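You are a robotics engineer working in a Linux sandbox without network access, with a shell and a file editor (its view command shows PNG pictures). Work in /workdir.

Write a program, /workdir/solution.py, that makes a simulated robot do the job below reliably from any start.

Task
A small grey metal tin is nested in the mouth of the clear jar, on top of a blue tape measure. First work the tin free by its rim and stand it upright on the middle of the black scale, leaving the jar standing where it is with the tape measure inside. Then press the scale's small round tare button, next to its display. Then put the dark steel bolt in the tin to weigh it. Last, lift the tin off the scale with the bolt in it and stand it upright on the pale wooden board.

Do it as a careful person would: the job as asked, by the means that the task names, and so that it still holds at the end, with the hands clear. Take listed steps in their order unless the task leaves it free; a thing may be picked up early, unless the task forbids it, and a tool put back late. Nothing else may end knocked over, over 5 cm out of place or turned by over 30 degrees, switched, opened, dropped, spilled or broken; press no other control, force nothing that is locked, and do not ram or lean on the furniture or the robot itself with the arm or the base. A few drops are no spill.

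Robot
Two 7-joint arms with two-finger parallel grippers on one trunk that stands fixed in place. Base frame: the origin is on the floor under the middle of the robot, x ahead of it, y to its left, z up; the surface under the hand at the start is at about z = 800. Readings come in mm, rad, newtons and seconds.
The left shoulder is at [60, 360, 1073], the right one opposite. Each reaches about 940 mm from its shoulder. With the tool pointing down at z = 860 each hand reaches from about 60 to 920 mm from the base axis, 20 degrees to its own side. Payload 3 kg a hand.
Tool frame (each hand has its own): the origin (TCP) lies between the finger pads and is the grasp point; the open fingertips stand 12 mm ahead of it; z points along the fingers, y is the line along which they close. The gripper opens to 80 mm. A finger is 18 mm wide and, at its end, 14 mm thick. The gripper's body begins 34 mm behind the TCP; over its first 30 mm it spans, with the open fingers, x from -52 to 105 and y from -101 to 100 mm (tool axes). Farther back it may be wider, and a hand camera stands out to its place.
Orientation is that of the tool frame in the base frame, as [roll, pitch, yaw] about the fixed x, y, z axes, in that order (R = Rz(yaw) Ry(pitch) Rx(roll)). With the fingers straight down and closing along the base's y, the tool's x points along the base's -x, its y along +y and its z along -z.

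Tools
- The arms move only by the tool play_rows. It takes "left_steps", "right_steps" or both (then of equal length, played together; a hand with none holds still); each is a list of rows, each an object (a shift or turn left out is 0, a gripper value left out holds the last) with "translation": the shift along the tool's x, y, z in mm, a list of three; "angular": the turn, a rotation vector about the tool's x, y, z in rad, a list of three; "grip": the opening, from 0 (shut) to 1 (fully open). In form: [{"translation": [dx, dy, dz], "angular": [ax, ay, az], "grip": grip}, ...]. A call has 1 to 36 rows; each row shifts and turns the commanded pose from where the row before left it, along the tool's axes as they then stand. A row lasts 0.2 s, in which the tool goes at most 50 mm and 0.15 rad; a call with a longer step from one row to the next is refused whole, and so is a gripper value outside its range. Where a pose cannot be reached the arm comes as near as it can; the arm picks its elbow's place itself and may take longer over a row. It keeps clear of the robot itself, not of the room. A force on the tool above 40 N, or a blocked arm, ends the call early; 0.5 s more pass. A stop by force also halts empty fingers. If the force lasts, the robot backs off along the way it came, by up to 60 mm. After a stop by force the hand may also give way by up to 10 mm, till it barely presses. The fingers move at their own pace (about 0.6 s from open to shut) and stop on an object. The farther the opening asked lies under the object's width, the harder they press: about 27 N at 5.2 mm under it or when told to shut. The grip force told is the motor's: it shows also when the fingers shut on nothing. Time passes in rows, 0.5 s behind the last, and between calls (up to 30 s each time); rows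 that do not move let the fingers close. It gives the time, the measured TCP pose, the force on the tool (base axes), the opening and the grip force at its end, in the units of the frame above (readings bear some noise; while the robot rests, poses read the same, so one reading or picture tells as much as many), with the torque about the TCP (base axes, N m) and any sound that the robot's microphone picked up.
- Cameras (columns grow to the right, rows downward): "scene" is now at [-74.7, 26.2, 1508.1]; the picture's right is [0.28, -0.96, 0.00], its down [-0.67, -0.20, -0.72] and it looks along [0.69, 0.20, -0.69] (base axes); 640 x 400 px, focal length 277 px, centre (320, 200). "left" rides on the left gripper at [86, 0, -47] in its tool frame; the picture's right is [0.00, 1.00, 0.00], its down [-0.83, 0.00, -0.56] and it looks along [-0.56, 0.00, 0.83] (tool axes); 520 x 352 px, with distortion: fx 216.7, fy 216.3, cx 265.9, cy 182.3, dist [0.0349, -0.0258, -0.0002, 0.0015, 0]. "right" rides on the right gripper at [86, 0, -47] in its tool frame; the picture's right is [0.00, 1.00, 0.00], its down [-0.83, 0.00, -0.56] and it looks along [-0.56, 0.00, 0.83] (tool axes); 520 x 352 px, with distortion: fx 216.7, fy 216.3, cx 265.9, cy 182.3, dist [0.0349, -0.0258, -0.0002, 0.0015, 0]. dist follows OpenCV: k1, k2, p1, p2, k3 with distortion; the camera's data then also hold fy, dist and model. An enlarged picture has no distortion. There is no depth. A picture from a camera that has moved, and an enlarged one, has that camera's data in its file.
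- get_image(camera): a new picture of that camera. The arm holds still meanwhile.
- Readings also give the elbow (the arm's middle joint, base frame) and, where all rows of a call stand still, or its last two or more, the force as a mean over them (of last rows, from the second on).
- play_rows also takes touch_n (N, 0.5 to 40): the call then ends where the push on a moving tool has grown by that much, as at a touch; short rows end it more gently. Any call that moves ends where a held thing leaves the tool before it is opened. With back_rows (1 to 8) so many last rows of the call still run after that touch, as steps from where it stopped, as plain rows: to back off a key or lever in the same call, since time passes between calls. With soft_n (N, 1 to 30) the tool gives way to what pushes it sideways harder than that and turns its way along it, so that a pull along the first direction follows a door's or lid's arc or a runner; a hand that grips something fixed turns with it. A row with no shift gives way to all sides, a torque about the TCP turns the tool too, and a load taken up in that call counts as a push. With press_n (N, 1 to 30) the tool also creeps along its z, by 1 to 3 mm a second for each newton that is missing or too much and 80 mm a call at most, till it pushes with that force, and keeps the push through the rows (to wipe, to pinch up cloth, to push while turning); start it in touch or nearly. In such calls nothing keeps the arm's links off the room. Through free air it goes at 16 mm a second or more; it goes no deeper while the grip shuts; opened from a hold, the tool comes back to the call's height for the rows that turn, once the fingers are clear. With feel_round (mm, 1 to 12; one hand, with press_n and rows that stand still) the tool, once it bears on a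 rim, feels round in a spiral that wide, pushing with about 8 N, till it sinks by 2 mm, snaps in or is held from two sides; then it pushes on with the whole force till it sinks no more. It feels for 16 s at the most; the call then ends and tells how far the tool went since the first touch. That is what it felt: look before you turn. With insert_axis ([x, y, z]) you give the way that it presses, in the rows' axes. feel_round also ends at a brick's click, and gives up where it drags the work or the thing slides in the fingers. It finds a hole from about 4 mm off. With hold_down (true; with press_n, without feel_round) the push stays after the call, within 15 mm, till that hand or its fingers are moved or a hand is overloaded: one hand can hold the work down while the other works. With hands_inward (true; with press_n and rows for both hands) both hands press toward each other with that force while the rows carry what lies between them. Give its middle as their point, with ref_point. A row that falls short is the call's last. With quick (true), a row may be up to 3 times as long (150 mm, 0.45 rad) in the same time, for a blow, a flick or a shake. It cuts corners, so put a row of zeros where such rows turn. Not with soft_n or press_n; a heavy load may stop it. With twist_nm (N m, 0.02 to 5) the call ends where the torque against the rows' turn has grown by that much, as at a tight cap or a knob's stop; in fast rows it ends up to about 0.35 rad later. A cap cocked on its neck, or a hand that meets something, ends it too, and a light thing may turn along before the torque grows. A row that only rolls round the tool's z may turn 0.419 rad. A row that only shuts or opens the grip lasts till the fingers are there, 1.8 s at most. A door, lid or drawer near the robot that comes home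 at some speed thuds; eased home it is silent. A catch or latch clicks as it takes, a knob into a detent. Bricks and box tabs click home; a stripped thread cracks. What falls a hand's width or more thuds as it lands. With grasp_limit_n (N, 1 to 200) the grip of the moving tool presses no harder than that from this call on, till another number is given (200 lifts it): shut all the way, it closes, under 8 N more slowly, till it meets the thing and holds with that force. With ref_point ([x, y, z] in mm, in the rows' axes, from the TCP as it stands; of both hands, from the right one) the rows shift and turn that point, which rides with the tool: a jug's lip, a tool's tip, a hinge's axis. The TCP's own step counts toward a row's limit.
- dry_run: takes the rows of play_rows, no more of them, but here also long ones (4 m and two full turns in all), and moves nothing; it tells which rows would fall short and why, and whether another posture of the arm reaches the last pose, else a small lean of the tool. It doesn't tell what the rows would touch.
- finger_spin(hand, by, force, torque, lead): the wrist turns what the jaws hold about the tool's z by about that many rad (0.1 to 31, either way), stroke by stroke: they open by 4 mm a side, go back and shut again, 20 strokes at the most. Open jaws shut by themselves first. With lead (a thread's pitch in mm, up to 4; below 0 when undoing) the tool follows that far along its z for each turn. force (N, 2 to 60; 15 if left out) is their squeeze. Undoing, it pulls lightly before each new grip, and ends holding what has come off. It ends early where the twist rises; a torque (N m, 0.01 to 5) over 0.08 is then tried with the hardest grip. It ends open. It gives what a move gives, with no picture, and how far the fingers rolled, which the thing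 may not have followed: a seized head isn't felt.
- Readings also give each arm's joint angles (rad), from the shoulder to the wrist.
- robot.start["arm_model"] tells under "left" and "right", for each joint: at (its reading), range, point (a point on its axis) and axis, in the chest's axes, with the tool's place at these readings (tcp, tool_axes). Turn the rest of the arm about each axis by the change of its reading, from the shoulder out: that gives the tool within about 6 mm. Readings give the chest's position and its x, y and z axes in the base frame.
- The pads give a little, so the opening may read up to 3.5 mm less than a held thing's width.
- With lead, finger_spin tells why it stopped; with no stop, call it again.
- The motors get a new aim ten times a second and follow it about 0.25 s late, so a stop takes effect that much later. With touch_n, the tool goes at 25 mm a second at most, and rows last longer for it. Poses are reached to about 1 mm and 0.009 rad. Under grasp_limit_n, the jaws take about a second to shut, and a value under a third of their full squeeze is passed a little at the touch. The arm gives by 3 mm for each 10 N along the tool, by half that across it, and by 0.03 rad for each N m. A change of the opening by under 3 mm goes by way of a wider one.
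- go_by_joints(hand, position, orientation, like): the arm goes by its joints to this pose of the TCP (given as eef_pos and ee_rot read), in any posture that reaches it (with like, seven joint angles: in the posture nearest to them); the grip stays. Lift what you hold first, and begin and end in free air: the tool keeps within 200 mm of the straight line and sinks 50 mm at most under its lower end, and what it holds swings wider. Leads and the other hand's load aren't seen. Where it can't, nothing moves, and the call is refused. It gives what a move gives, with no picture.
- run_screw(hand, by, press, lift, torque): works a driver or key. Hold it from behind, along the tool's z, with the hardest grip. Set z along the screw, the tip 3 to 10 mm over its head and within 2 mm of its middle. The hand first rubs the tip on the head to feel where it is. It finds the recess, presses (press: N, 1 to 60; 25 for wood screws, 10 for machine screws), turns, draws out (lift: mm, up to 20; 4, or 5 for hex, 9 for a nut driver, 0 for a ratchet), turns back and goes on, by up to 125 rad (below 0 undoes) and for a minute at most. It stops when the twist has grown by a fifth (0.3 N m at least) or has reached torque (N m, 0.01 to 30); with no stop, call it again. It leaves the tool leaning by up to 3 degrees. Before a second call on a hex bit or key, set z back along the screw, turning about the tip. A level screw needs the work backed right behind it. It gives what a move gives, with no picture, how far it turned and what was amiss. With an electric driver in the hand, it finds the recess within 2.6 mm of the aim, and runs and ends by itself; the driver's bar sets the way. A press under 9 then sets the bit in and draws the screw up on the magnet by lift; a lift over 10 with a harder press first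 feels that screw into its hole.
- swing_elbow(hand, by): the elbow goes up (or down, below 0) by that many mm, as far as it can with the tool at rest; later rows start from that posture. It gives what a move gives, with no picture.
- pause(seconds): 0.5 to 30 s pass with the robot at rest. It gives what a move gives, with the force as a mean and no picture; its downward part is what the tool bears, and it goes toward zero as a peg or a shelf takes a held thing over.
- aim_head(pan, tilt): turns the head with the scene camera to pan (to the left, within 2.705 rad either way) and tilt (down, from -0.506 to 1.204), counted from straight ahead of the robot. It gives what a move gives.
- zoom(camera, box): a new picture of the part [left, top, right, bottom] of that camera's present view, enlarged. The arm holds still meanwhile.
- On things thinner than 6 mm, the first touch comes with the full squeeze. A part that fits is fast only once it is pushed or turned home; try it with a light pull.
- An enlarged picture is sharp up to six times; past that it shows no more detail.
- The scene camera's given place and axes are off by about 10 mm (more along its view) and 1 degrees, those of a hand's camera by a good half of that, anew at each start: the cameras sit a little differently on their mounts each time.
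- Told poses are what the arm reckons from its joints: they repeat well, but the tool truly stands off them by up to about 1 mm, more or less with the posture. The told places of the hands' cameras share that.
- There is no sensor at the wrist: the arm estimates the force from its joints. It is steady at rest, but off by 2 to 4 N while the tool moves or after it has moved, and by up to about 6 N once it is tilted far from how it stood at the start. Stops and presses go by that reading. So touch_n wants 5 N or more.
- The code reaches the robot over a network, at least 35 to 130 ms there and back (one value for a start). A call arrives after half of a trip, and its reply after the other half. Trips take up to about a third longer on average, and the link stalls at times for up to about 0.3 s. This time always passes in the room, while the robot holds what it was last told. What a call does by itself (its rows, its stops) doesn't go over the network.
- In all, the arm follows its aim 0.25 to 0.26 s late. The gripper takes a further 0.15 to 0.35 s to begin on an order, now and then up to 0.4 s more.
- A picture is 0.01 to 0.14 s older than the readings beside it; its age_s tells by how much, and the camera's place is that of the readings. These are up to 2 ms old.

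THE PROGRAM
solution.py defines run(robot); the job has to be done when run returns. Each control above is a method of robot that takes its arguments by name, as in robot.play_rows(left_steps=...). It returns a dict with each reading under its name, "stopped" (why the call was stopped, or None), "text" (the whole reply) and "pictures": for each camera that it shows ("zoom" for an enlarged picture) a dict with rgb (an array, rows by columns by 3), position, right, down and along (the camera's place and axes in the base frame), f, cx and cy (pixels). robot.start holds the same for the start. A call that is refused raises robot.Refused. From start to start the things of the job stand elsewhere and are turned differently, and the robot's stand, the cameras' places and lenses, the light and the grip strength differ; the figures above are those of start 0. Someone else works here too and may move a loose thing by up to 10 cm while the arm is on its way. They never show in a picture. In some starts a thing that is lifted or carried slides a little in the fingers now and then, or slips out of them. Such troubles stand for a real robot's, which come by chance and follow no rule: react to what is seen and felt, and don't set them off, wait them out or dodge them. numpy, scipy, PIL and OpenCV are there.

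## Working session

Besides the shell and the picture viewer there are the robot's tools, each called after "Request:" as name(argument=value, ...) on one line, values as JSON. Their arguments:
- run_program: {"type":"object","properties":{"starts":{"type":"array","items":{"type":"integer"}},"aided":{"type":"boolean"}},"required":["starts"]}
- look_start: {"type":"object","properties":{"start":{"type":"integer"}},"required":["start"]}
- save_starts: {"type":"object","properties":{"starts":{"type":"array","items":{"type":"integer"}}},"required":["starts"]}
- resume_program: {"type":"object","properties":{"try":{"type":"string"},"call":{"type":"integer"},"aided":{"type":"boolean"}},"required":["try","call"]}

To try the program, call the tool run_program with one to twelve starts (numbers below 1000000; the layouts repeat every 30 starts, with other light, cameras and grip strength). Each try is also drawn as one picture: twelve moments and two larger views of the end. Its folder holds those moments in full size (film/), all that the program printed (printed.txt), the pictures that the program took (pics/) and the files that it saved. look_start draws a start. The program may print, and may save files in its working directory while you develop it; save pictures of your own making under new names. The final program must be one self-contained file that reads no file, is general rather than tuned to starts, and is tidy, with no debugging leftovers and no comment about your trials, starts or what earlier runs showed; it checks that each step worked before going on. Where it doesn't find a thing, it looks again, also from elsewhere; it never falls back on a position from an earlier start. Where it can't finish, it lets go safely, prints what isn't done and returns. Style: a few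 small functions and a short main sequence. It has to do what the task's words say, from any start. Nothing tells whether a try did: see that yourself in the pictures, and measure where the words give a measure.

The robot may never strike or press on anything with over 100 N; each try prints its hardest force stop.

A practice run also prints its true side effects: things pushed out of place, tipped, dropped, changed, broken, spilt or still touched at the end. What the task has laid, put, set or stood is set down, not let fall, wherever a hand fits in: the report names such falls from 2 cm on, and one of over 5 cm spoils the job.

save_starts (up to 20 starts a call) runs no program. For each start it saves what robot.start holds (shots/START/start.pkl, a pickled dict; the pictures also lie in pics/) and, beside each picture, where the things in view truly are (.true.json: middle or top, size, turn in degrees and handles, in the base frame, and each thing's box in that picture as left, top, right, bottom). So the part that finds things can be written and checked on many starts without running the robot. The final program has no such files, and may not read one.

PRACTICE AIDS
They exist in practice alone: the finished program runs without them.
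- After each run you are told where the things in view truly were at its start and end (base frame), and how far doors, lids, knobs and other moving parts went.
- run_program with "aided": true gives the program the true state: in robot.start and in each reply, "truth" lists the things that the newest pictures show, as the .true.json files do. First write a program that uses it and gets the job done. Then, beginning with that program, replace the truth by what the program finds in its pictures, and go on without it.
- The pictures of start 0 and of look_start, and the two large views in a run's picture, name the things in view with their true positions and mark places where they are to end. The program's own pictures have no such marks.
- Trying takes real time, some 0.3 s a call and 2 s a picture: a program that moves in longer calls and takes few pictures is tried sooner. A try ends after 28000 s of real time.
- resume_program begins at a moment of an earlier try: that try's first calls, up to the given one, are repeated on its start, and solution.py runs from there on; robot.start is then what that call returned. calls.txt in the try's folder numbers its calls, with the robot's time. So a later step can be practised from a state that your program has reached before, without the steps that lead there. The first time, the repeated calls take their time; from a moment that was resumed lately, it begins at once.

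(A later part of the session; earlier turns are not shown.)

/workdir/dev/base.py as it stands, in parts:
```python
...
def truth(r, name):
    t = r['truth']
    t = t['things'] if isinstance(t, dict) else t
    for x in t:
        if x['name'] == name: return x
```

View /workdir/viz/m.png

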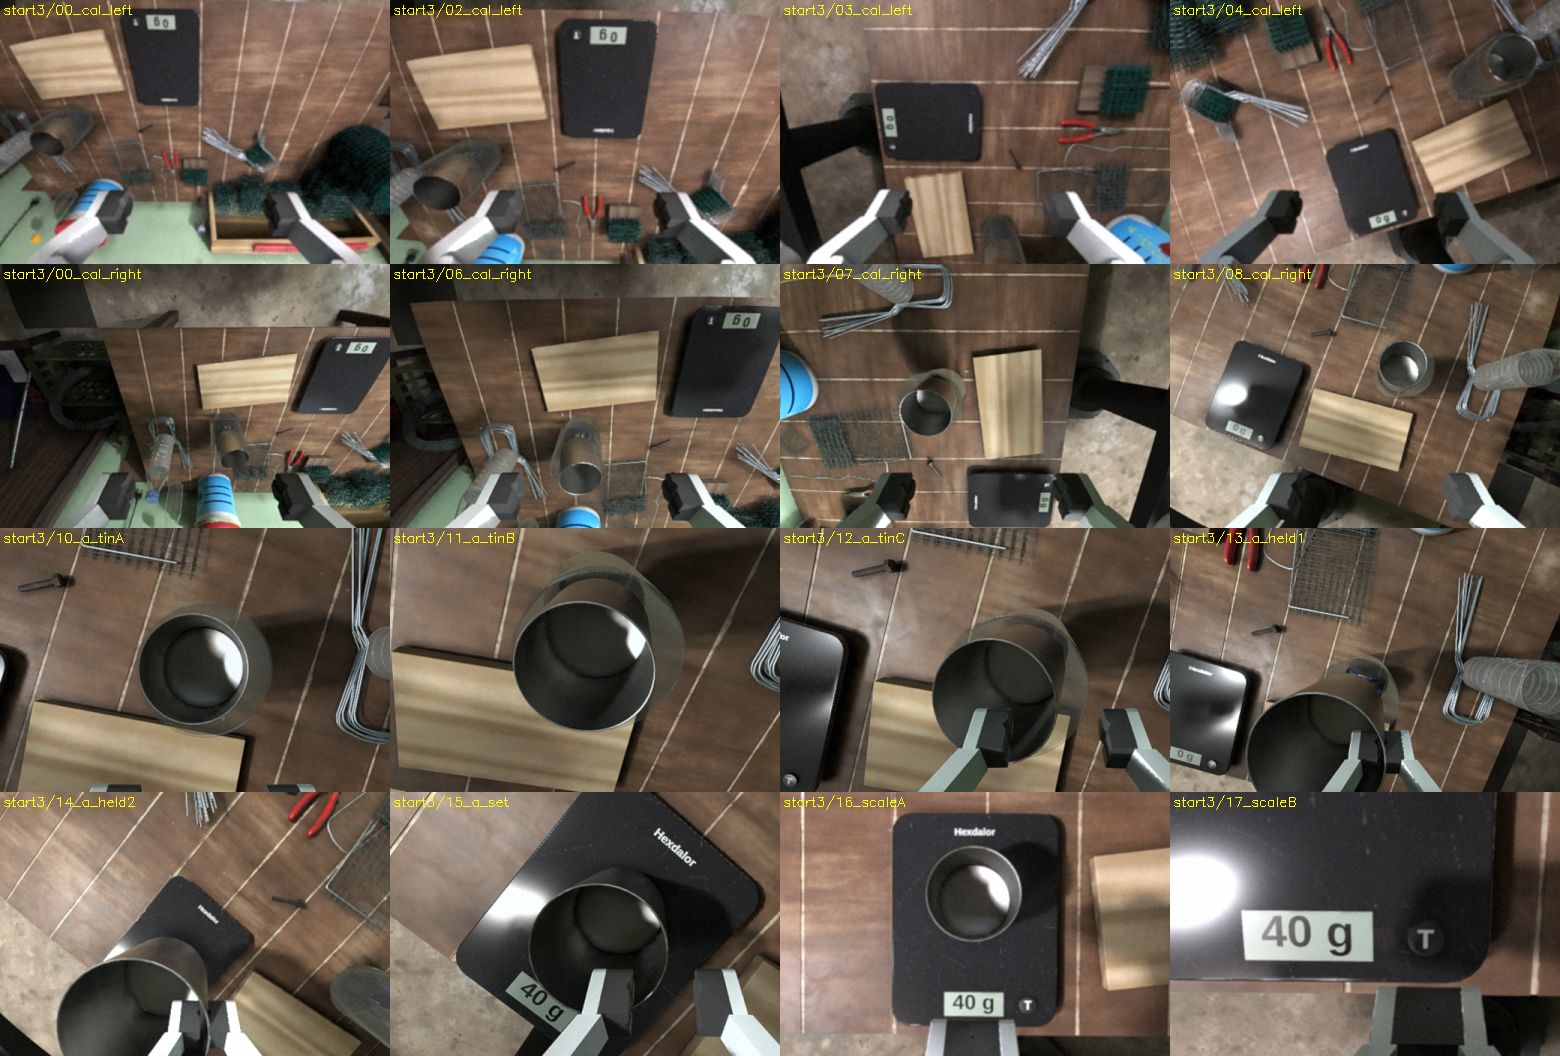

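```bash
cd /workdir; cat > dev/vis.py <<'E'
import itertools
import cv2
import numpy as np
from scipy.optimize import least_squares
from scipy.spatial.transform import Rotation as Rot

UP = np.array([0., 0., 1.])
TABLE = 800.


def flat(deg):
    return np.array([np.cos(np.radians(deg)), np.sin(np.radians(deg)), 0.])


def box_points(xs, ys, zs):
    return np.array(list(itertools.product(xs, ys, zs)), float)


def finger_points(width, side):
    """Corners of one finger in the tool frame: the tip, then the flared root."""
    y = width / 2
    return np.r_[box_points((-9, 9), (side * y, side * (y + 14)), (12, -6)),
                 box_points((-11, 11), (side * y, side * (y + 26)), (-24, -36))]


class View:
    """A picture with its camera, corrected by `fix` (shift and turn in the camera's axes)."""

    def __init__(self, pic, fix=np.zeros(6), hand=None):
        self.pic, self.rgb = pic, pic['rgb']
        self.K = np.array([[pic['f'], 0, pic['cx']], [0, pic.get('fy', pic['f']), pic['cy']], [0, 0, 1]])
        self.dist = np.array(pic.get('dist', np.zeros(5)), float)
        self.correct(fix)
        self.free = np.full(self.rgb.shape[:2], 255, np.uint8)
        if hand:
            p, R, width = hand
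            for side in (1, -1):
                hull = cv2.convexHull(self.project(p + finger_points(width, side) @ R.T).astype(np.int32))
                cv2.fillConvexPoly(self.free, hull, 0)
            self.free = cv2.erode(self.free, np.ones((3, 3), np.uint8), iterations=int(pic['f'] / 25))

    def correct(self, fix):
        axes = Rot.from_matrix(np.c_[self.pic['right'], self.pic['down'], self.pic['along']]).as_matrix()
        self.p, self.R = self.pic['position'] + axes @ fix[:3], axes @ Rot.from_rotvec(fix[3:]).as_matrix()

    def project(self, P):
        d = (P - self.p) @ self.R
        x, y = np.moveaxis(np.clip(d[..., :2] / np.maximum(d[..., 2:], 1), -2, 2), -1, 0)
        k1, k2, p1, p2, _ = self.dist
        r2 = x * x + y * y
        k = 1 + k1 * r2 + k2 * np.minimum(r2, 2.5) ** 2
        x, y = x * k + 2 * p1 * x * y + p2 * (r2 + 2 * x * x), y * k + p1 * (r2 + 2 * y * y) + 2 * p2 * x * y
        return np.stack([self.K[0, 0] * x + self.K[0, 2], self.K[1, 1] * y + self.K[1, 2]], -1) + OFF

    def sample(self, P):
        """Colours at the points P (rows x columns x 3), and which of them are in sight."""
        uv = self.project(P).astype(np.float32)
        return (cv2.remap(self.rgb.astype(np.float32), uv, None, cv2.INTER_LINEAR, borderMode=cv2.BORDER_REPLICATE),
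                cv2.remap(self.free, uv, None, cv2.INTER_NEAREST) > 0)

OFF = -0.5

def grid(centre, half, step, yaw=0.):
    """Points of a level patch: rows run along `yaw`, columns to its left."""
    a, b = (np.arange(-round(h / step), round(h / step) + 1) * step for h in np.broadcast_to(half, 2))
    return np.asarray(centre, float) + a[:, None, None] * flat(yaw) + b[None, :, None] * flat(yaw + 90)


def peak(score):
    """Place of the maximum, between pixels."""
    i, j = np.unravel_index(np.argmax(score), score.shape)
    if not (0 < i < score.shape[0] - 1 and 0 < j < score.shape[1] - 1):
        return None
    fine = lambda a, b, c: 0.5 * (a - c) / min(a - 2 * b + c, -1e-9)
    return np.array([i + fine(*score[i - 1:i + 2, j]), j + fine(*score[i, j - 1:j + 2])])


def calibrate(views, centre, fix=np.zeros(6), dbg=None):
    """The camera's mounting error, from how the table's grain lines up between the views."""
    step, r = 2., 14
    P = grid([*centre[:2], TABLE], 330, step)
    for reach in (14, 4):
        maps = []
        for v in views:
            v.correct(fix)
            rgb, ok = v.sample(P)
            g = np.log(rgb.mean(2) + 10)
            maps.append((cv2.GaussianBlur(g, None, 1) - cv2.GaussianBlur(g, None, 5), ok))
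        pairs = []
        for a, b in itertools.combinations(range(len(views)), 2):
            (A, okA), (B, okB) = maps[a], maps[b]
            m = r + reach
            for i, j in itertools.product(range(m, len(A) - m, 16), repeat=2):
                small, wide = np.s_[i - r:i + r + 1, j - r:j + r + 1], np.s_[i - m:i + m + 1, j - m:j + m + 1]
                if okA[small].all() and okB[wide].all():
                    score = cv2.matchTemplate(B[wide], A[small], cv2.TM_CCOEFF_NORMED)
                    at = peak(score)
                    if at is not None and score.max() > 0.7:
                        gi, gj = np.gradient(A[small])
                        G = np.cov(gi.ravel(), gj.ravel())
                        pairs.append((a, b, P[i, j], P[i, j] + np.r_[at - reach, 0] * step, G / np.trace(G)))
        a, b, Pa, Pb, G = map(np.array, zip(*pairs))
        rays = [np.einsum('ni,nij->nj', Q - np.array([v.p for v in views])[k], np.array([v.R for v in views])[k]) for k, Q in ((a, Pa), (b, Pb))]

        def gaps(x):
            for v in views:
                v.correct(x)
            ps, Rs = np.array([v.p for v in views]), np.array([v.R for v in views])
            hits = []
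            for k, ray in zip((a, b), rays):
                d = np.einsum('nij,nj->ni', Rs[k], ray)
                hits.append(ps[k] + d * ((TABLE - ps[k, 2]) / d[:, 2])[:, None])
            return np.r_[np.einsum('nij,nj->ni', G, (hits[0] - hits[1])[:, :2]).ravel(), x / [6, 6, 6, .012, .012, .012]]

        for scale in (3, 1, 0.5):
            fix = least_squares(gaps, fix, loss='cauchy', f_scale=scale, x_scale=[1, 1, 1, .003, .003, .003]).x
        e = np.linalg.norm(gaps(fix)[:-6].reshape(-1, 2), axis=1)
        if dbg is not None: dbg.append((len(e), (e < 1).mean().round(2), fix.copy(), Pa, e))
    return fix
E
cat > dev/t_cal.py <<'E'
import sys,glob,pickle,time; sys.path.insert(0,'/workdir/dev')
import vis; from vis import *
np.set_printoptions(precision=2,suppress=True,linewidth=200)
def load(f,fix=np.zeros(6)):
    d=pickle.load(open(f,'rb')); v=View(d['pic'],fix,(*d['pose'],d['w']) if d['pose'] is not None else None); v.truth=d['truth']; v.d=d; return v
if __name__=='__main__':
  out={}
  for s in range(1,13):
    for c,cen in (('left',[760,130]),('right',[730,-100])):
        fs=sorted(glob.glob(f'runs/009_start{s}/*cal_{c}.pkl'))
        t=time.time(); dbg=[]
        fix=calibrate([load(f) for f in fs],cen,dbg=dbg); t=time.time()-t
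        f2=calibrate([load(f) for f in fs[1:]],cen); f3=calibrate([load(f) for f in (fs[0],fs[2],fs[3])],cen)
        sh=lambda f:np.r_[f[:3],np.degrees(f[3:])]
        print(s,c,[d[:2] for d in dbg],sh(fix),sh(f2-fix),sh(f3-fix),round(t,1))
        out[s,c]=fix
  pickle.dump(out,open('dev/fix009.pkl','wb'))
E
python3 dev/t_cal.py
```

```text
1 left [(853, np.float64(0.63)), (814, np.float64(0.73))] [-2.87  4.97 -8.5   0.32 -0.28 -0.02] [-0.9  -0.69 11.34 -0.06  0.13 -0.07] [ 0.25 -0.21  1.5  -0.02 -0.04 -0.08] 0.9
1 right [(774, np.float64(0.55)), (816, np.float64(0.6))] [-0.39  9.52 -4.22  0.33  0.32  0.26] [ 1.14 -0.06 24.67  0.09 -0.16 -0.23] [-0.09  0.08  0.7   0.01  0.03 -0.02] 0.9
2 left [(865, np.float64(0.64)), (822, np.float64(0.75))] [ 1.64  0.4  -4.68  0.3  -0.24  0.04] [-0.66 -0.31  6.28 -0.02  0.09  0.16] [-0.32 -0.39  1.4  -0.04  0.01  0.02] 0.9
2 right [(799, np.float64(0.52)), (783, np.float64(0.61))] [-2.99 -2.18  4.46 -0.76 -0.39 -0.06] [-1.19 -0.24  4.53 -0.02  0.19 -0.79] [ 1.31 -0.17 -0.39 -0.04 -0.12 -0.06] 1.0
3 left [(939, np.float64(0.32)), (975, np.float64(0.35))] [ 4.09  3.54  4.54  0.14 -0.37 -1.14] [ 0.78 -6.51 87.22 -0.97 -0.4   6.04] [-2.2  -1.83  0.02 -0.31  0.04  1.06] 1.1
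3 right [(686, np.float64(0.35)), (647, np.float64(0.38))] [-12.23 -15.98   8.03  -0.73   0.91  -2.48] [ 3.3  -0.13 53.7  -0.36 -0.25 -0.35] [ 2.76  6.69  3.14  0.77 -0.27 -0.5 ] 1.0
4 left [(861, np.float64(0.64)), (870, np.float64(0.71))] [  8.85   4.19 -13.36   0.58   0.2    0.24] [ 0.97 -0.95 13.24 -0.11 -0.17  0.18] [ 0.25 -0.04 -0.7  -0.02 -0.02  0.07] 1.0
4 right [(749, np.float64(0.55)), (822, np.float64(0.6))] [ 0.75  3.13 -5.51  0.17  0.13 -0.19] [ 1.62 -1.74 17.22 -0.24 -0.24  0.57] [-0.3   0.37 -0.88  0.02  0.01  0.05] 0.9
5 left [(888, np.float64(0.69)), (862, np.float64(0.78))] [-5.03 -1.7   3.65  0.29 -0.33 -0.2 ] [ 1.17  0.17  8.3   0.05 -0.16  0.8 ] [-1.1  -0.34  2.04 -0.03  0.1  -0.18] 0.9
5 right [(752, np.float64(0.61)), (757, np.float64(0.67))] [ 1.45 -0.15  0.45  0.44  0.14 -0.44] [ 1.53 -0.09  1.88 -0.02 -0.22  0.75] [ 0.56  0.15 -0.88  0.02 -0.07  0.09] 0.9
6 left [(948, np.float64(0.64)), (906, np.float64(0.72))] [-2.03 -1.86  9.24  0.17 -0.14  0.18] [ 1.4  -0.67 12.08 -0.06 -0.2   1.39] [ 0.43  0.32 -0.03  0.02 -0.05  0.03] 0.9
6 right [(800, np.float64(0.47)), (869, np.float64(0.51))] [ 5.89  0.13 -2.81  0.1   0.23  0.02] [ 2.08 -2.46 35.01 -0.26 -0.32  0.15] [-1.64 -0.06 -0.58 -0.    0.18 -0.17] 0.9
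7 left [(880, np.float64(0.59)), (865, np.float64(0.71))] [ 5.67 -5.36  0.23 -0.2   0.28 -0.14] [ 2.26  0.58  8.07  0.1  -0.35  1.83] [-2.31  0.89 -0.73  0.11  0.24 -0.25] 1.0
7 right [(776, np.float64(0.5)), (670, np.float64(0.61))] [-5.62  0.82  9.94 -0.1   0.66 -1.22] [ 4.36 -0.82 33.41 -0.07 -0.61  1.6 ] [ 2.2   0.95 -0.52  0.14 -0.28  1.05] 1.0
8 left [(911, np.float64(0.65)), (872, np.float64(0.71))] [ 3.06  3.89 14.1  -0.23 -0.23  0.69] [  3.28   0.38 -13.14   0.05  -0.46   1.39] [ 1.44  0.25 -1.9  -0.02 -0.14  0.08] 0.9
8 right [(796, np.float64(0.52)), (803, np.float64(0.64))] [ 2.25 -1.42  1.06 -0.49 -0.25  0.16] [ 0.89 -0.34 16.68 -0.04 -0.15  0.06] [ 1.05 -0.05  1.11  0.01 -0.08 -0.04] 1.0
9 left [(947, np.float64(0.62)), (873, np.float64(0.74))] [-1.96 -2.39 -2.78  0.21  0.12 -0.38] [ 0.43  0.2   4.62  0.04 -0.06  0.54] [-0.29 -0.22  0.34 -0.02  0.03 -0.2 ] 1.0
9 right [(707, np.float64(0.45)), (720, np.float64(0.57))] [ 2.15  6.79 -7.91 -0.17  0.01  0.58] [ 0.24 -0.11  7.34  0.01 -0.03 -0.33] [-0.02  0.36 -0.05  0.03  0.   -0.01] 1.0
10 left [(935, np.float64(0.66)), (931, np.float64(0.76))] [-3.09 -2.42 -5.67  0.12  0.36 -0.46] [ 1.4  -0.06  7.8   0.   -0.19  0.57] [-0.09 -0.17  0.18 -0.02  0.01 -0.01] 1.0
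10 right [(760, np.float64(0.3)), (743, np.float64(0.33))] [-15.65  -3.51  10.61  -0.59   1.67  -3.12] [  9.87   5.27 -12.03   0.57  -1.29   2.24] [-1.59  0.19  0.53  0.02  0.22 -0.66] 1.0
11 left [(880, np.float64(0.62)), (877, np.float64(0.68))] [-0.21  0.68 -8.54 -0.23 -0.13 -0.14] [ 0.06 -0.27  9.28 -0.02 -0.01  0.06] [-1.1  -0.62  2.04 -0.08  0.13 -0.39] 1.0
11 right [(769, np.float64(0.44)), (813, np.float64(0.53))] [-3.43 -1.95 -1.04 -0.22  1.13 -0.67] [ 3.1   0.73 45.95  0.12 -0.42  0.93] [-3.6   0.38 -2.7   0.09  0.46 -1.64] 1.1
12 left [(843, np.float64(0.67)), (887, np.float64(0.73))] [ -0.97   4.3  -13.71   0.17  -0.21   0.1 ] [ 2.75 -1.86 16.51 -0.16 -0.43  2.55] [-0.82 -0.72  1.51 -0.07  0.06  0.11] 1.0
12 right [(744, np.float64(0.34)), (730, np.float64(0.34))] [-2.9  -9.06 15.86 -0.53 -0.08 -2.88] [ 0.29  6.08 -5.58  0.61 -0.17  3.13] [-6.52  5.52  2.43  0.58  0.72 -2.79] 1.0
```

```bash
cd /workdir; python3 - <<'E'
import re
s=open('dev/vis.py').read()
s=s.replace("""            g = np.log(rgb.mean(2) + 10)
            maps.append((cv2.GaussianBlur(g, None, 1) - cv2.GaussianBlur(g, None, 5), ok))
""","""            g = np.log(rgb.mean(2) + 10)
            maps.append((cv2.GaussianBlur(g, None, 1) - cv2.GaussianBlur(g, None, 5), ok, ok & bare(rgb, ok)))
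""")
s=s.replace("(A, okA), (B, okB) = maps[a], maps[b]","(A, _, okA), (B, okB, _) = maps[a], maps[b]")
s=s.replace("def calibrate(","""def tints(rgb):
    \"\"\"Log brightness, redness (red over green) and warmth (red over blue).\"\"\"
    r, g, b = np.moveaxis(np.log(rgb + 8.), -1, 0)
    return (r + g + b) / 3, r - g, r - b


def bare(rgb, ok):
    \"\"\"Where the table's own brown shows.\"\"\"
    red = tints(cv2.medianBlur(rgb.astype(np.uint8), 7).astype(np.float32))[1]
    hi, lo = np.percentile(red[ok], [70, 5])
    return abs(red - hi) < 0.45 * (hi - lo)


def calibrate(""")
s=s.replace("""            return np.r_[np.einsum('nij,nj->ni', G, (hits[0] - hits[1])[:, :2]).ravel(), x / [6, 6, 6, .012, .012, .012]]""",
"""            gap = (hits[0] - hits[1])[:, :2] * 700 / (ps[a, 2:] + ps[b, 2:] - 2 * TABLE)
            return np.r_[np.einsum('nij,nj->ni', G, gap).ravel(), x / [6, 6, 12, .012, .012, .012]]""")
open('dev/vis.py','w').write(s)
E
python3 dev/t_cal.py | sed 's/np.float64//g'; cat > dev/t2.py <<'E'
from t_cal import *
ims=[]
for s in (3,10,12):
    row=[]
    for f in sorted(glob.glob(f'runs/009_start{s}/*cal_right.pkl')):
        v=load(f); P=grid([730,-100,800],330,2.); rgb,ok=v.sample(P); b=bare(rgb,ok)&ok
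        im=rgb.astype(np.uint8)[:,:,::-1].copy(); im[~ok]//=4
        cs,_=cv2.findContours(b.astype(np.uint8),cv2.RETR_LIST,cv2.CHAIN_APPROX_NONE); cv2.drawContours(im,cs,-1,(0,255,0),1)
        row.append(im[::-1,::-1])
    ims.append(np.hstack(row))
cv2.imwrite('viz/m.png',np.vstack(ims))
E
PYTHONPATH=dev python3 dev/t2.py
```

```text
1 left [(379, (0.88)), (369, (0.93))] [-2.76  4.97 -8.92  0.3  -0.29 -0.02] [-0.75  0.18  5.84  0.03  0.1   0.06] [ 0.06 -0.14  1.84  0.   -0.03 -0.07] 0.5
1 right [(278, (0.82)), (315, (0.84))] [-0.4   9.85 -4.53  0.35  0.33  0.25] [-0.23 -0.4   5.29 -0.03  0.04 -0.15] [ 0.41 -0.34  1.47 -0.02 -0.01 -0.01] 0.7
2 left [(277, (0.92)), (352, (0.98))] [ 1.55  0.17 -6.26  0.23 -0.23  0.08] [ 0.35 -0.16  2.04 -0.01 -0.06  0.81] [-0.35 -0.18  2.81 -0.01 -0.    0.04] 0.5
2 right [(248, (0.86)), (250, (0.92))] [-3.6  -2.29  3.14 -0.84 -0.31 -0.15] [-1.12  0.46 -0.05  0.05  0.16 -0.81] [ 1.17  0.02  1.34  0.01 -0.08 -0.17] 0.5
3 left [(349, (0.6)), (339, (0.63))] [ 2.27  3.27 -3.11 -0.19 -0.07 -1.26] [ 4.24 -2.34 31.17 -0.07 -0.85  5.5 ] [-0.88 -1.87  5.91 -0.08 -0.18  1.15] 0.6
3 right [(177, (0.73)), (207, (0.83))] [-3.17 -6.9   0.99  0.15 -0.14 -0.08] [-1.14 -0.4  22.49 -0.08  0.18 -0.84] [ 1.15  0.08  2.63  0.03 -0.07  0.01] 0.4
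4 left [(388, (0.95)), (392, (0.94))] [  8.78   4.3  -14.09   0.57   0.2    0.23] [ 1.13 -0.48  6.77 -0.05 -0.17  0.07] [ 0.3   0.35 -0.42  0.03 -0.03  0.12] 0.6
4 right [(240, (0.96)), (294, (0.94))] [ 1.07  2.82 -6.05  0.1   0.1  -0.14] [ 0.32 -0.5   7.28 -0.07 -0.05  0.08] [-0.01  0.08 -0.61 -0.01 -0.01 -0.  ] 0.5
5 left [(430, (0.94)), (491, (0.96))] [-5.01 -1.52  3.1   0.29 -0.33 -0.21] [ 0.81  0.48  3.62  0.08 -0.12  0.68] [-1.09 -0.08  2.25 -0.    0.1  -0.12] 0.6
5 right [(350, (0.91)), (355, (0.92))] [ 1.5  -0.54 -0.66  0.37  0.14 -0.5 ] [ 0.57 -0.46 -0.72 -0.07 -0.08  0.32] [ 0.35  0.2  -0.18  0.03 -0.04  0.05] 0.5
6 left [(379, (0.94)), (356, (0.94))] [-2.01 -1.68  8.68  0.15 -0.13  0.09] [ 1.01  0.64 -9.35  0.11 -0.15  0.37] [-0.02  0.28 -0.64  0.02  0.    0.03] 0.5
6 right [(255, (0.85)), (295, (0.86))] [ 7.62  3.68 -3.73  0.43  0.02  0.26] [-0.51 -0.5   5.04 -0.04  0.07 -0.3 ] [-0.29 -0.35  1.14 -0.03  0.03  0.02] 0.5
7 left [(451, (0.86)), (461, (0.9))] [ 5.35 -4.85 -0.92 -0.16  0.33 -0.43] [ 1.44  0.54  6.2   0.08 -0.24  1.5 ] [-2.54  1.29  0.23  0.18  0.26 -0.2 ] 0.6
7 right [(299, (0.88)), (310, (0.88))] [-4.57  0.76  6.02 -0.13  0.5  -0.6 ] [-2.95  0.57 -8.9   0.07  0.42 -1.78] [0.12 1.02 2.65 0.14 0.   0.16] 0.5
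8 left [(390, (0.88)), (387, (0.89))] [ 2.94  3.69 12.43 -0.29 -0.2   0.52] [  4.     1.97 -14.48   0.26  -0.56   1.8 ] [ 1.09  1.23 -0.96  0.12 -0.11  0.19] 0.6
8 right [(291, (0.94)), (353, (0.94))] [ 1.88 -1.3   0.25 -0.52 -0.2   0.13] [-0.69 -0.4  14.19 -0.06  0.1  -0.27] [ 0.99 -0.52  1.61 -0.04 -0.06 -0.1 ] 0.5
9 left [(396, (0.93)), (422, (0.95))] [-1.99 -2.11 -3.39  0.23  0.12 -0.42] [ 0.03  0.6  -4.17  0.09 -0.01  0.25] [-0.45 -0.04  1.07  0.01  0.04 -0.24] 0.6
9 right [(246, (0.85)), (303, (0.87))] [ 2.25  6.85 -8.52 -0.18 -0.    0.6 ] [-0.43 -0.05  3.81  0.01  0.08 -0.7 ] [-0.1   0.34  0.15  0.03  0.02 -0.04] 0.5
10 left [(436, (0.94)), (460, (0.95))] [-3.14 -2.27 -6.56  0.11  0.37 -0.51] [ 1.37  0.26  3.12  0.05 -0.19  0.59] [-0.18  0.34  0.52  0.04  0.01  0.08] 0.6
10 right [(306, (0.82)), (330, (0.9))] [-6.63  0.9  -3.44 -0.18  0.49 -0.7 ] [ -1.65   1.05 -13.73   0.14   0.2   -0.86] [-0.09  0.4  -0.79  0.04  0.01 -0.01] 0.5
11 left [(440, (0.81)), (469, (0.86))] [ -0.36   0.62 -10.89  -0.27  -0.1   -0.41] [ 1.31  1.1  -1.75  0.18 -0.2   1.14] [-1.05 -0.47  3.46 -0.05  0.11 -0.32] 0.7
11 right [(203, (0.73)), (238, (0.9))] [-2.5  -0.94 -2.64 -0.14  1.02 -0.56] [-1.1  -0.19  7.4  -0.02  0.16 -0.33] [-0.07  0.33  0.78  0.04  0.03 -0.07] 0.5
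12 left [(329, (0.91)), (404, (0.95))] [ -0.98   4.29 -15.11   0.12  -0.21   0.03] [ 1.16 -0.84 13.56 -0.08 -0.17  0.97] [-0.51 -0.09  1.7   0.01  0.01  0.13] 0.6
12 right [(223, (0.88)), (282, (0.88))] [-1.52 -2.3   4.23  0.08 -0.34 -0.09] [-0.04 -0.18  4.67 -0.02  0.    0.17] [ 0.63 -0.32  1.35 -0.03 -0.06  0.13] 0.5Traceback (most recent call last):
  File "/workdir/dev/t2.py", line 1, in <module>
    from t_cal import *
  File "/workdir/dev/t_cal.py", line 2, in <module>
    import vis; from vis import *
    ^^^^^^^^^^
  File "/workdir/dev/vis.py", line 2, in <module>
    import cv2
ModuleNotFoundError: No module named 'cv2'
```

View /workdir/viz/m.png

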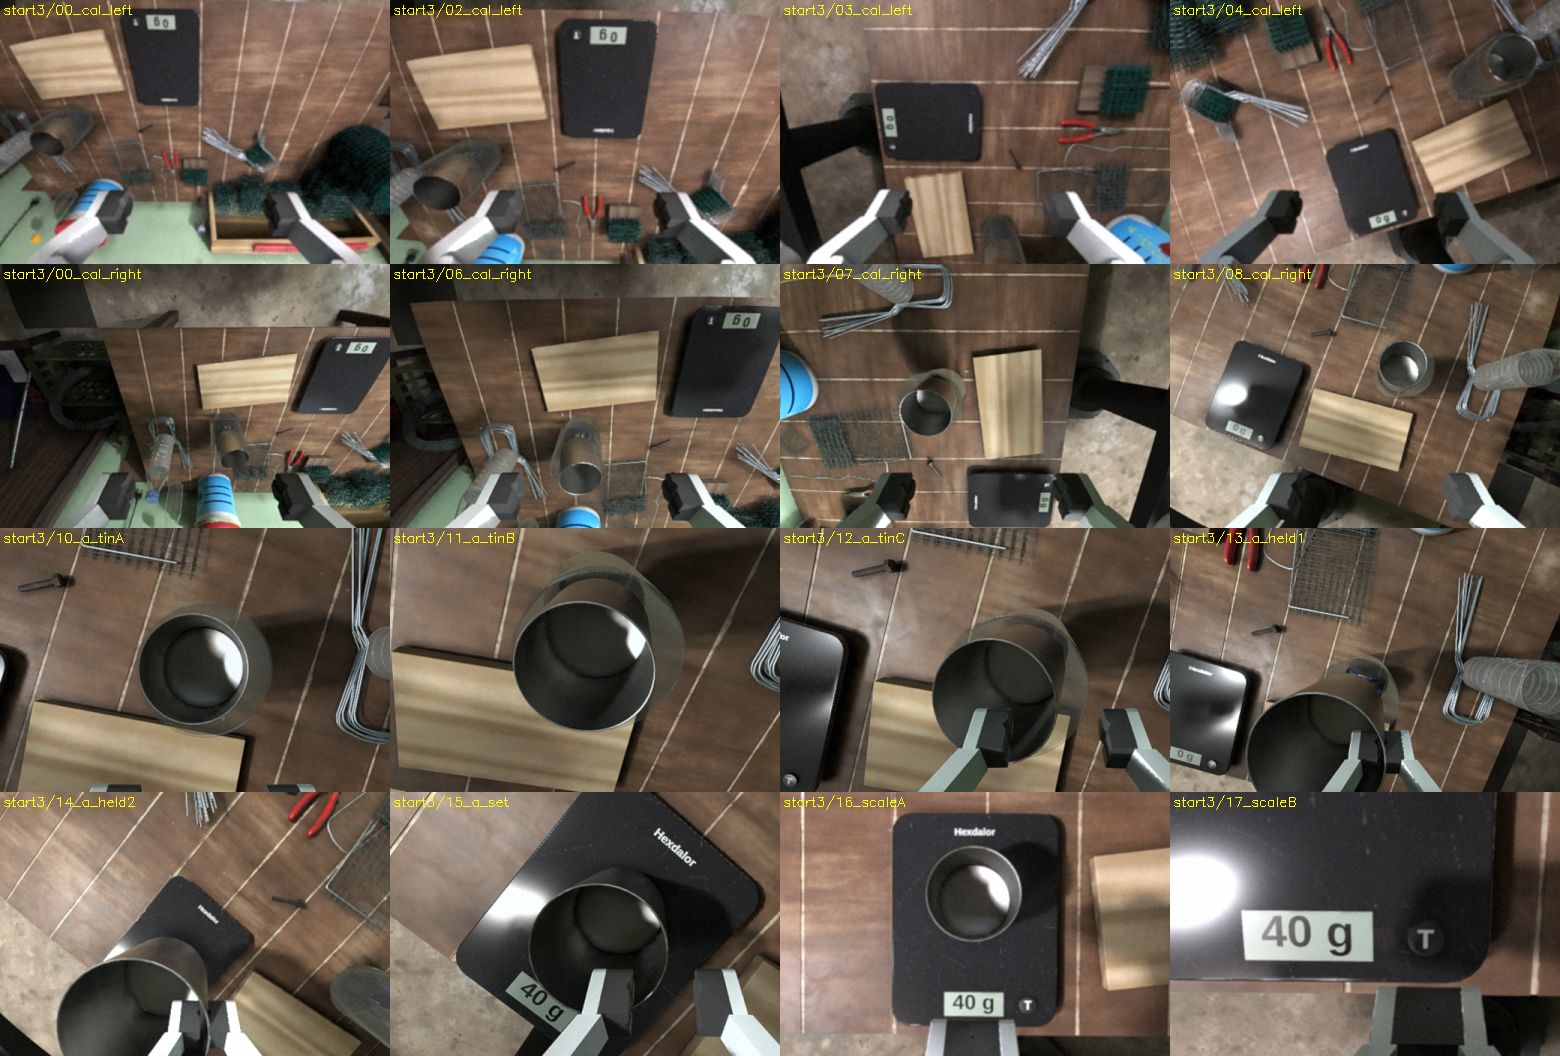

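```bash
cd /workdir; sed -i "s/for s in (3,10,12):/for s,c,cen in ((3,'left',[760,130,800]),(7,'left',[760,130,800]),(12,'right',[730,-100,800])):/; s/cal_right.pkl'/cal_{c}.pkl'/; s/grid(\[730,-100,800\]/grid(cen/" dev/t2.py; python3 dev/t2.py
```

```text
(no output)
```

View /workdir/viz/m.png

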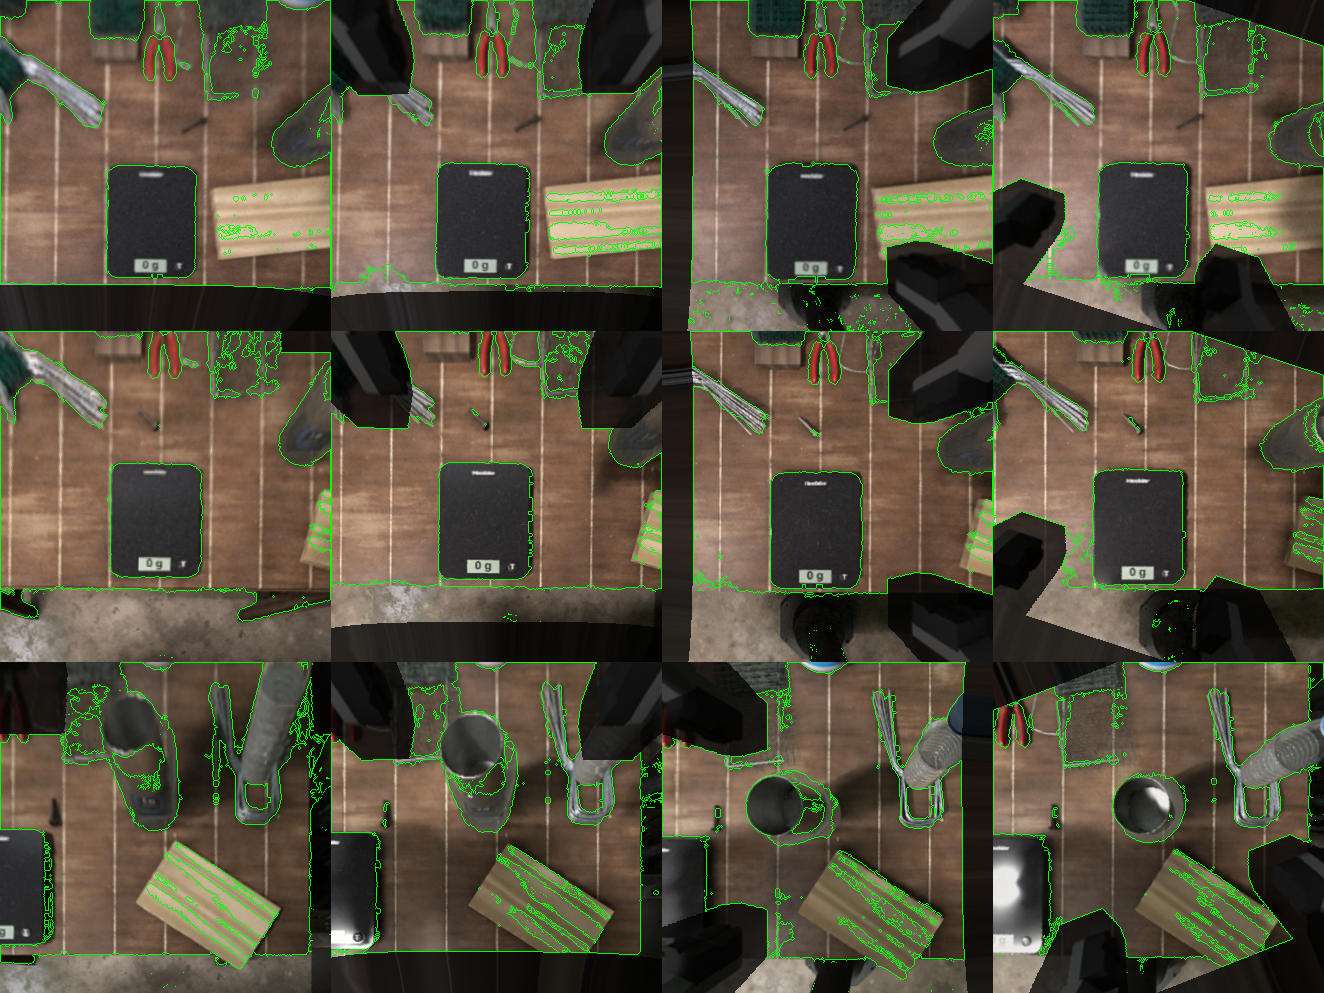

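```bash
cd /workdir; cat > dev/t2.py <<'E'
from t_cal import *
FIX=pickle.load(open('dev/fix009.pkl','rb'))
rows=[]
for tag in ('scenez','boltA','boltB'):
  r1,r2,r3=[],[],[]
  for s in range(1,13):
    f=sorted(glob.glob(f'runs/009_start{s}/*{tag}.pkl'))[0]
    v=load(f,FIX[s,'left'] if tag!='scenez' else np.zeros(6)); b=v.truth['bolt']
    rgb,ok=v.sample(grid([*b['centre'][:2],805],45,.7,b['yaw']+90))
    L,red,warm=tints(rgb)
    def n(x,s): return cv2.cvtColor(np.clip(128+(x-np.median(x))*s,0,255).astype(np.uint8),cv2.COLOR_GRAY2BGR)
    r1.append(np.clip(rgb*1.5,0,255).astype(np.uint8)[:,:,::-1]); r2.append(n(L,150)); r3.append(n(cv2.GaussianBlur(warm,None,1.5),300))
  rows+= [np.hstack(r) for r in (r1,r2,r3)]
cv2.imwrite('viz/m.png',np.vstack(rows))
E
python3 dev/t2.py
```

```text
(no output)
```

View /workdir/viz/m.png

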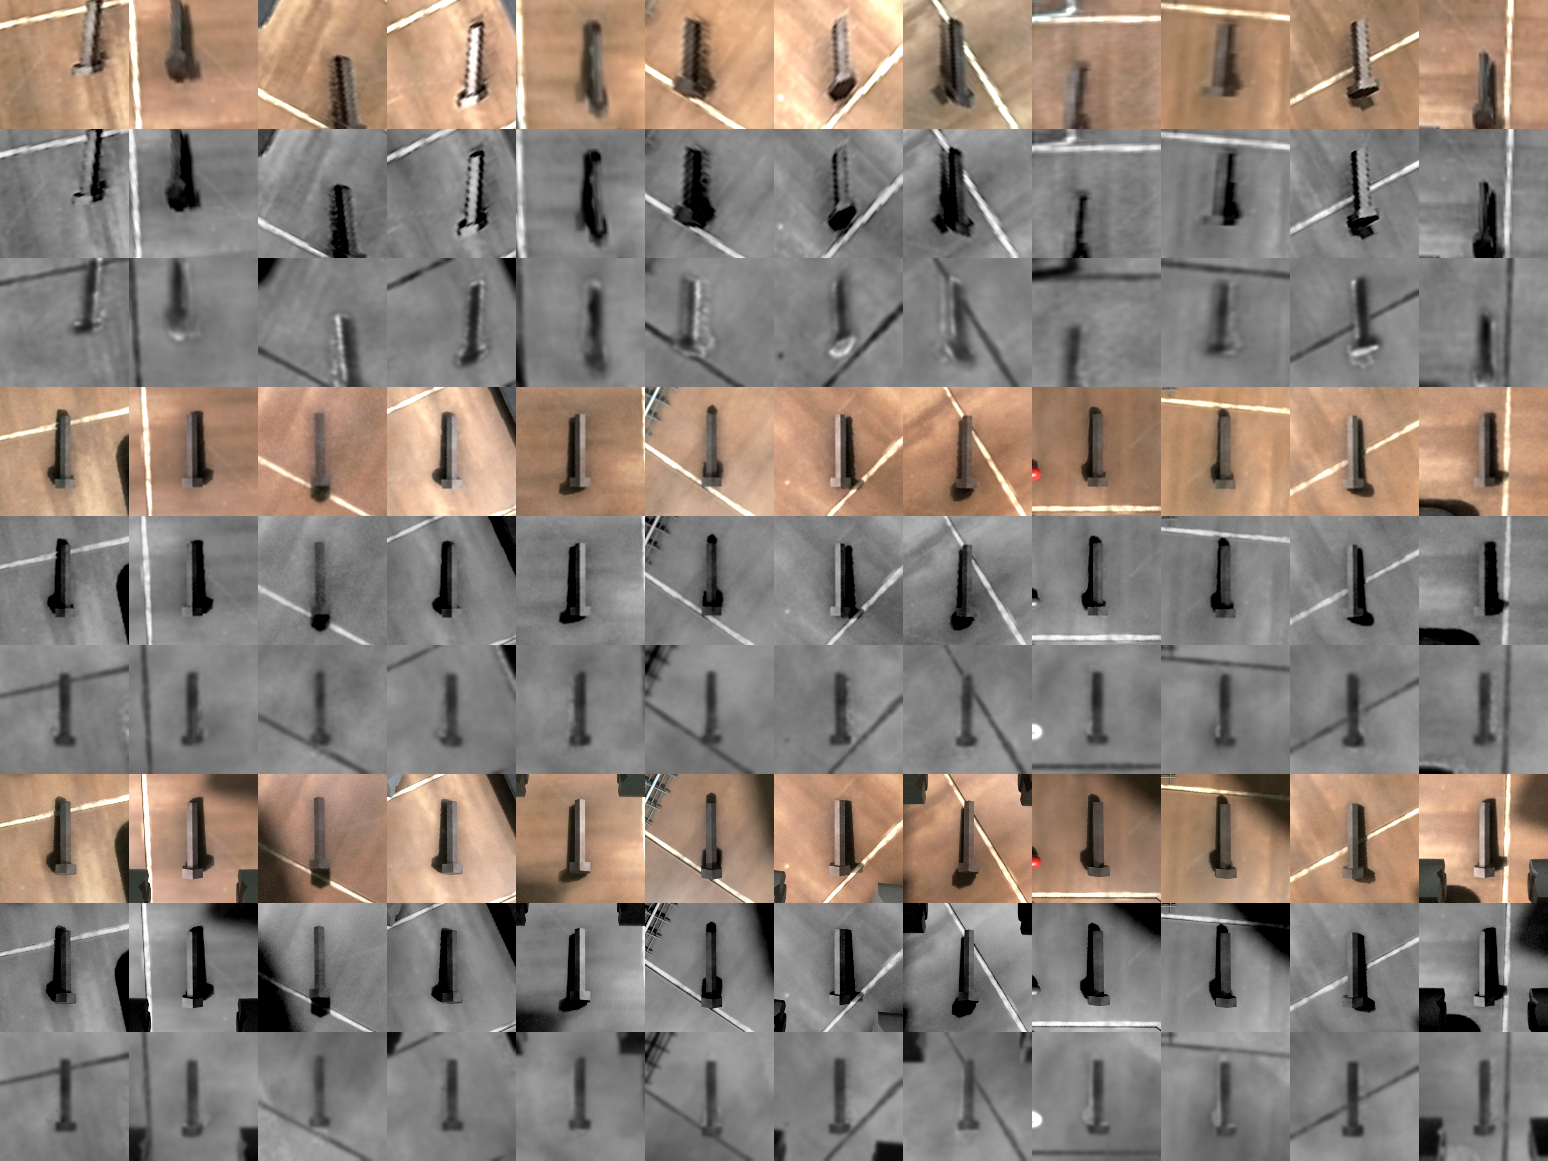

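```bash
cd /workdir; cat >> dev/vis.py <<'E'


# ---------------------------------------------------------------- flat shapes
from collections import namedtuple
Spot = namedtuple('Spot', 'p yaw score')
Shape = namedtuple('Shape', 'boxes margin contrast feature')


def blur(img, sigma):
    return cv2.GaussianBlur(img, None, sigma)


def greyness(rgb, step):
    light, _, warm = tints(rgb)
    return -warm - 0.2 * np.maximum(light - blur(light, 10 / step), 0)


def lightness(rgb, step):
    return np.log(rgb[..., 1] + 8.)


BOARD = Shape([(0, 240, 140)], 12, 0.15, lightness)
SCALE = Shape([(0, 220, 170)], 12, 0.08, lambda rgb, step: -tints(rgb)[2])
DISPLAY = Shape([(0, 26, 62)], 5, 0.3, lightness)
BOLT = Shape([(0, 50, 7.5), (22, 6, 15)], 10, 0.15, greyness)


def match(view, shape, centre, reach, step, yaws, allowed=None):
    """Where and how turned a flat shape best fits the picture, within `reach` of `centre` and at its height."""
    size = max(np.hypot(abs(at) + length / 2, width / 2) for at, length, width in shape.boxes) + shape.margin
    P = grid(centre, reach + size, step)
    rgb, ok = view.sample(P)
    F, ok = shape.feature(rgb, step), ok.astype(np.float32)
    sigma = shape.margin / step
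    F = np.tanh((F - blur(F * ok, sigma) / (blur(ok, sigma) + 1e-6)) / shape.contrast) * ok
    inside = np.abs(P - centre).max(2) <= reach
    if allowed:
        inside &= allowed(P)
    best = Spot(np.array(centre), 0., -1.)
    for yaw in yaws:
        a, b, _ = np.moveaxis(grid([0, 0, 0], size, step, -yaw), -1, 0)
        out = np.min([np.maximum(abs(a - at) - length / 2, abs(b) - width / 2) for at, length, width in shape.boxes], 0)
        T, W = np.clip(0.5 - out / step, 0, 1), abs(out) < shape.margin
        T = (T - blur(T, sigma)) * W
        energy = cv2.filter2D(F * F * 1. + 0.02, -1, W * 1., borderType=cv2.BORDER_CONSTANT)
        score = np.where(inside, cv2.filter2D(F, -1, T, borderType=cv2.BORDER_CONSTANT) / np.sqrt(np.maximum(energy, 1e-3) * (T * T).sum()), -1)
        if score.max() > best.score:
            best = Spot(P[np.unravel_index(score.argmax(), score.shape)], yaw, score.max())
    return best


def find(view, shape, centre, reach, step, turn, yaws=None, allowed=None):
    """A coarse match over all turns, then a fine one."""
    s = match(view, shape, centre, reach, step, np.arange(0, 360 if len(shape.boxes) > 1 else 180, turn) if yaws is None else yaws, allowed)
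    return match(view, shape, s.p, 2 * step, step / 3, s.yaw + np.linspace(-turn, turn, 11))
E
cat > dev/t3.py <<'E'
from t_cal import *
FIX=pickle.load(open('dev/fix009.pkl','rb'))
def wrap(a,m): return (a+m/2)%m-m/2
def run(name,shape,tag,z,reach,step,turn,dy,m,cen=None):
  print('==',name,tag)
  for s in range(1,13):
    f=sorted(glob.glob(f'runs/009_start{s}/*{tag}.pkl'))[-1 if 'cal' in tag else 0]; cam=pickle.load(open(f,'rb'))['cam']
    v=load(f,FIX[s,cam] if cam!='scene' else np.zeros(6)); b=v.truth[name]
    c=np.r_[b['centre'][:2],z] if cen is None else np.r_[cen,z]
    t=time.time(); r=find(v,shape,c,reach,step,turn); t=time.time()-t
    away=lambda P: np.linalg.norm(P[...,:2]-r.p[:2],axis=-1)>(60 if name=='bolt' else 120)
    r2=match(v,shape,c,reach,step,np.arange(0,m,turn),away)
    print(f"{s:2d} err {r.p[:2]-b['centre'][:2]} yaw {wrap(r.yaw-b['yaw']-dy,m):.1f} score {r.score:.2f} | next {r2.score:.2f} at {r2.p[:2].round()} t={t:.1f}")
if __name__=='__main__':
  run('cage base board',BOARD,'scenez',815,450,4,4,0,180,[700,0])
  run('cage base board',BOARD,'board',815,130,3,4,0,180)
  run('kitchen scale',SCALE,'scenez',818,450,4,4,90,180,[700,0])
  run('kitchen scale',SCALE,'scaleA',818,130,3,4,90,180)
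  run('bolt',BOLT,'scenez',805,300,2,12,90,360,[750,100])
  run('bolt',BOLT,'survey_left',805,300,2,12,90,360,[750,100])
  run('bolt',BOLT,'boltB',805,110,1.5,10,90,360)
E
python3 dev/t3.py
```

```text
== cage base board scenez
 1 err [-22.67  -7.33] yaw -1.4 score 0.58 | next 0.49 at [544. 232.] t=0.4
 2 err [19.    3.33] yaw 1.4 score 0.74 | next 0.57 at [ 604. -308.] t=0.4
 3 err [ 23.33 -14.  ] yaw 0.6 score 0.73 | next 0.47 at [648. 304.] t=0.4
 4 err [-14.33   8.  ] yaw 0.2 score 0.65 | next 0.56 at [ 756. -348.] t=0.5
 5 err [-5.33 14.67] yaw -0.6 score 0.71 | next 0.53 at [ 876. -344.] t=0.4
 6 err [  17.   -145.67] yaw -59.0 score 0.52 | next 0.55 at [ 632. -188.] t=0.4
 7 err [-4.  8.] yaw -1.4 score 0.61 | next 0.52 at [712. 148.] t=0.4
 8 err [-1.67 -8.  ] yaw 0.4 score 0.72 | next 0.54 at [ 864. -320.] t=0.4
 9 err [ 6.33 27.  ] yaw -0.6 score 0.72 | next 0.54 at [640.  16.] t=0.4
10 err [-6.33 -1.67] yaw -0.4 score 0.77 | next 0.57 at [ 880. -364.] t=0.4
11 err [1.33 1.33] yaw -0.6 score 0.79 | next 0.46 at [512. 116.] t=0.4
12 err [-15.   7.] yaw 0.6 score 0.58 | next 0.49 at [572.  40.] t=0.4
== cage base board board
 1 err [-2.  1.] yaw 0.2 score 0.80 | next 0.36 at [666. -12.] t=0.5
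 2 err [-2.  1.] yaw 0.6 score 0.89 | next 0.49 at [ 701. -307.] t=0.5
 3 err [ 0. -3.] yaw -0.2 score 0.86 | next 0.35 at [ 680. -213.] t=0.5
 4 err [2. 0.] yaw 0.2 score 0.76 | next 0.33 at [ 711. -183.] t=0.5
 5 err [-1.  0.] yaw 0.2 score 0.83 | next 0.48 at [ 744. -284.] t=0.5
 6 err [ 0. -1.] yaw 0.2 score 0.83 | next 0.38 at [686. -72.] t=0.5
 7 err [1. 2.] yaw 1.0 score 0.85 | next 0.41 at [ 778. -357.] t=0.5
 8 err [-2. -2.] yaw -0.4 score 0.89 | next 0.38 at [ 668. -366.] t=0.5
 9 err [-3. -2.] yaw 0.2 score 0.81 | next 0.36 at [ 583. -312.] t=0.5
10 err [0. 1.] yaw -0.4 score 0.84 | next 0.46 at [ 730. -358.] t=0.5
11 err [-1. -2.] yaw -0.6 score 0.85 | next 0.36 at [ 492. -150.] t=0.5
12 err [ 1. -2.] yaw 0.6 score 0.83 | next 0.43 at [ 675. -310.] t=0.5
== kitchen scale scenez
 1 err [-19.33 -16.67] yaw -0.8 score 0.70 | next 0.39 at [964.   4.] t=0.4
 2 err [12.    7.33] yaw 0.8 score 0.80 | next 0.42 at [748. 220.] t=0.5
 3 err [ 16.67 -12.  ] yaw 0.8 score 0.79 | next 0.44 at [616. -92.] t=0.5
 4 err [-16.67   4.  ] yaw 0.0 score 0.81 | next 0.43 at [512. 164.] t=0.4
 5 err [-0.67 10.67] yaw -0.8 score 0.83 | next 0.47 at [568. -24.] t=0.4
 6 err [0.67 3.33] yaw 0.8 score 0.69 | next 0.43 at [292. -84.] t=0.4Traceback (most recent call last):
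  File "/workdir/dev/t3.py", line 17, in <module>
    run('kitchen scale',SCALE,'scenez',818,450,4,4,90,180,[700,0])
    ~~~^^^^^^^^^^^^^^^^^^^^^^^^^^^^^^^^^^^^^^^^^^^^^^^^^^^^^^^^^^^
  File "/workdir/dev/t3.py", line 8, in run
    v=load(f,FIX[s,cam] if cam!='scene' else np.zeros(6)); b=v.truth[name]
                                                             ~~~~~~~^^^^^^
KeyError: 'kitchen scale'
```

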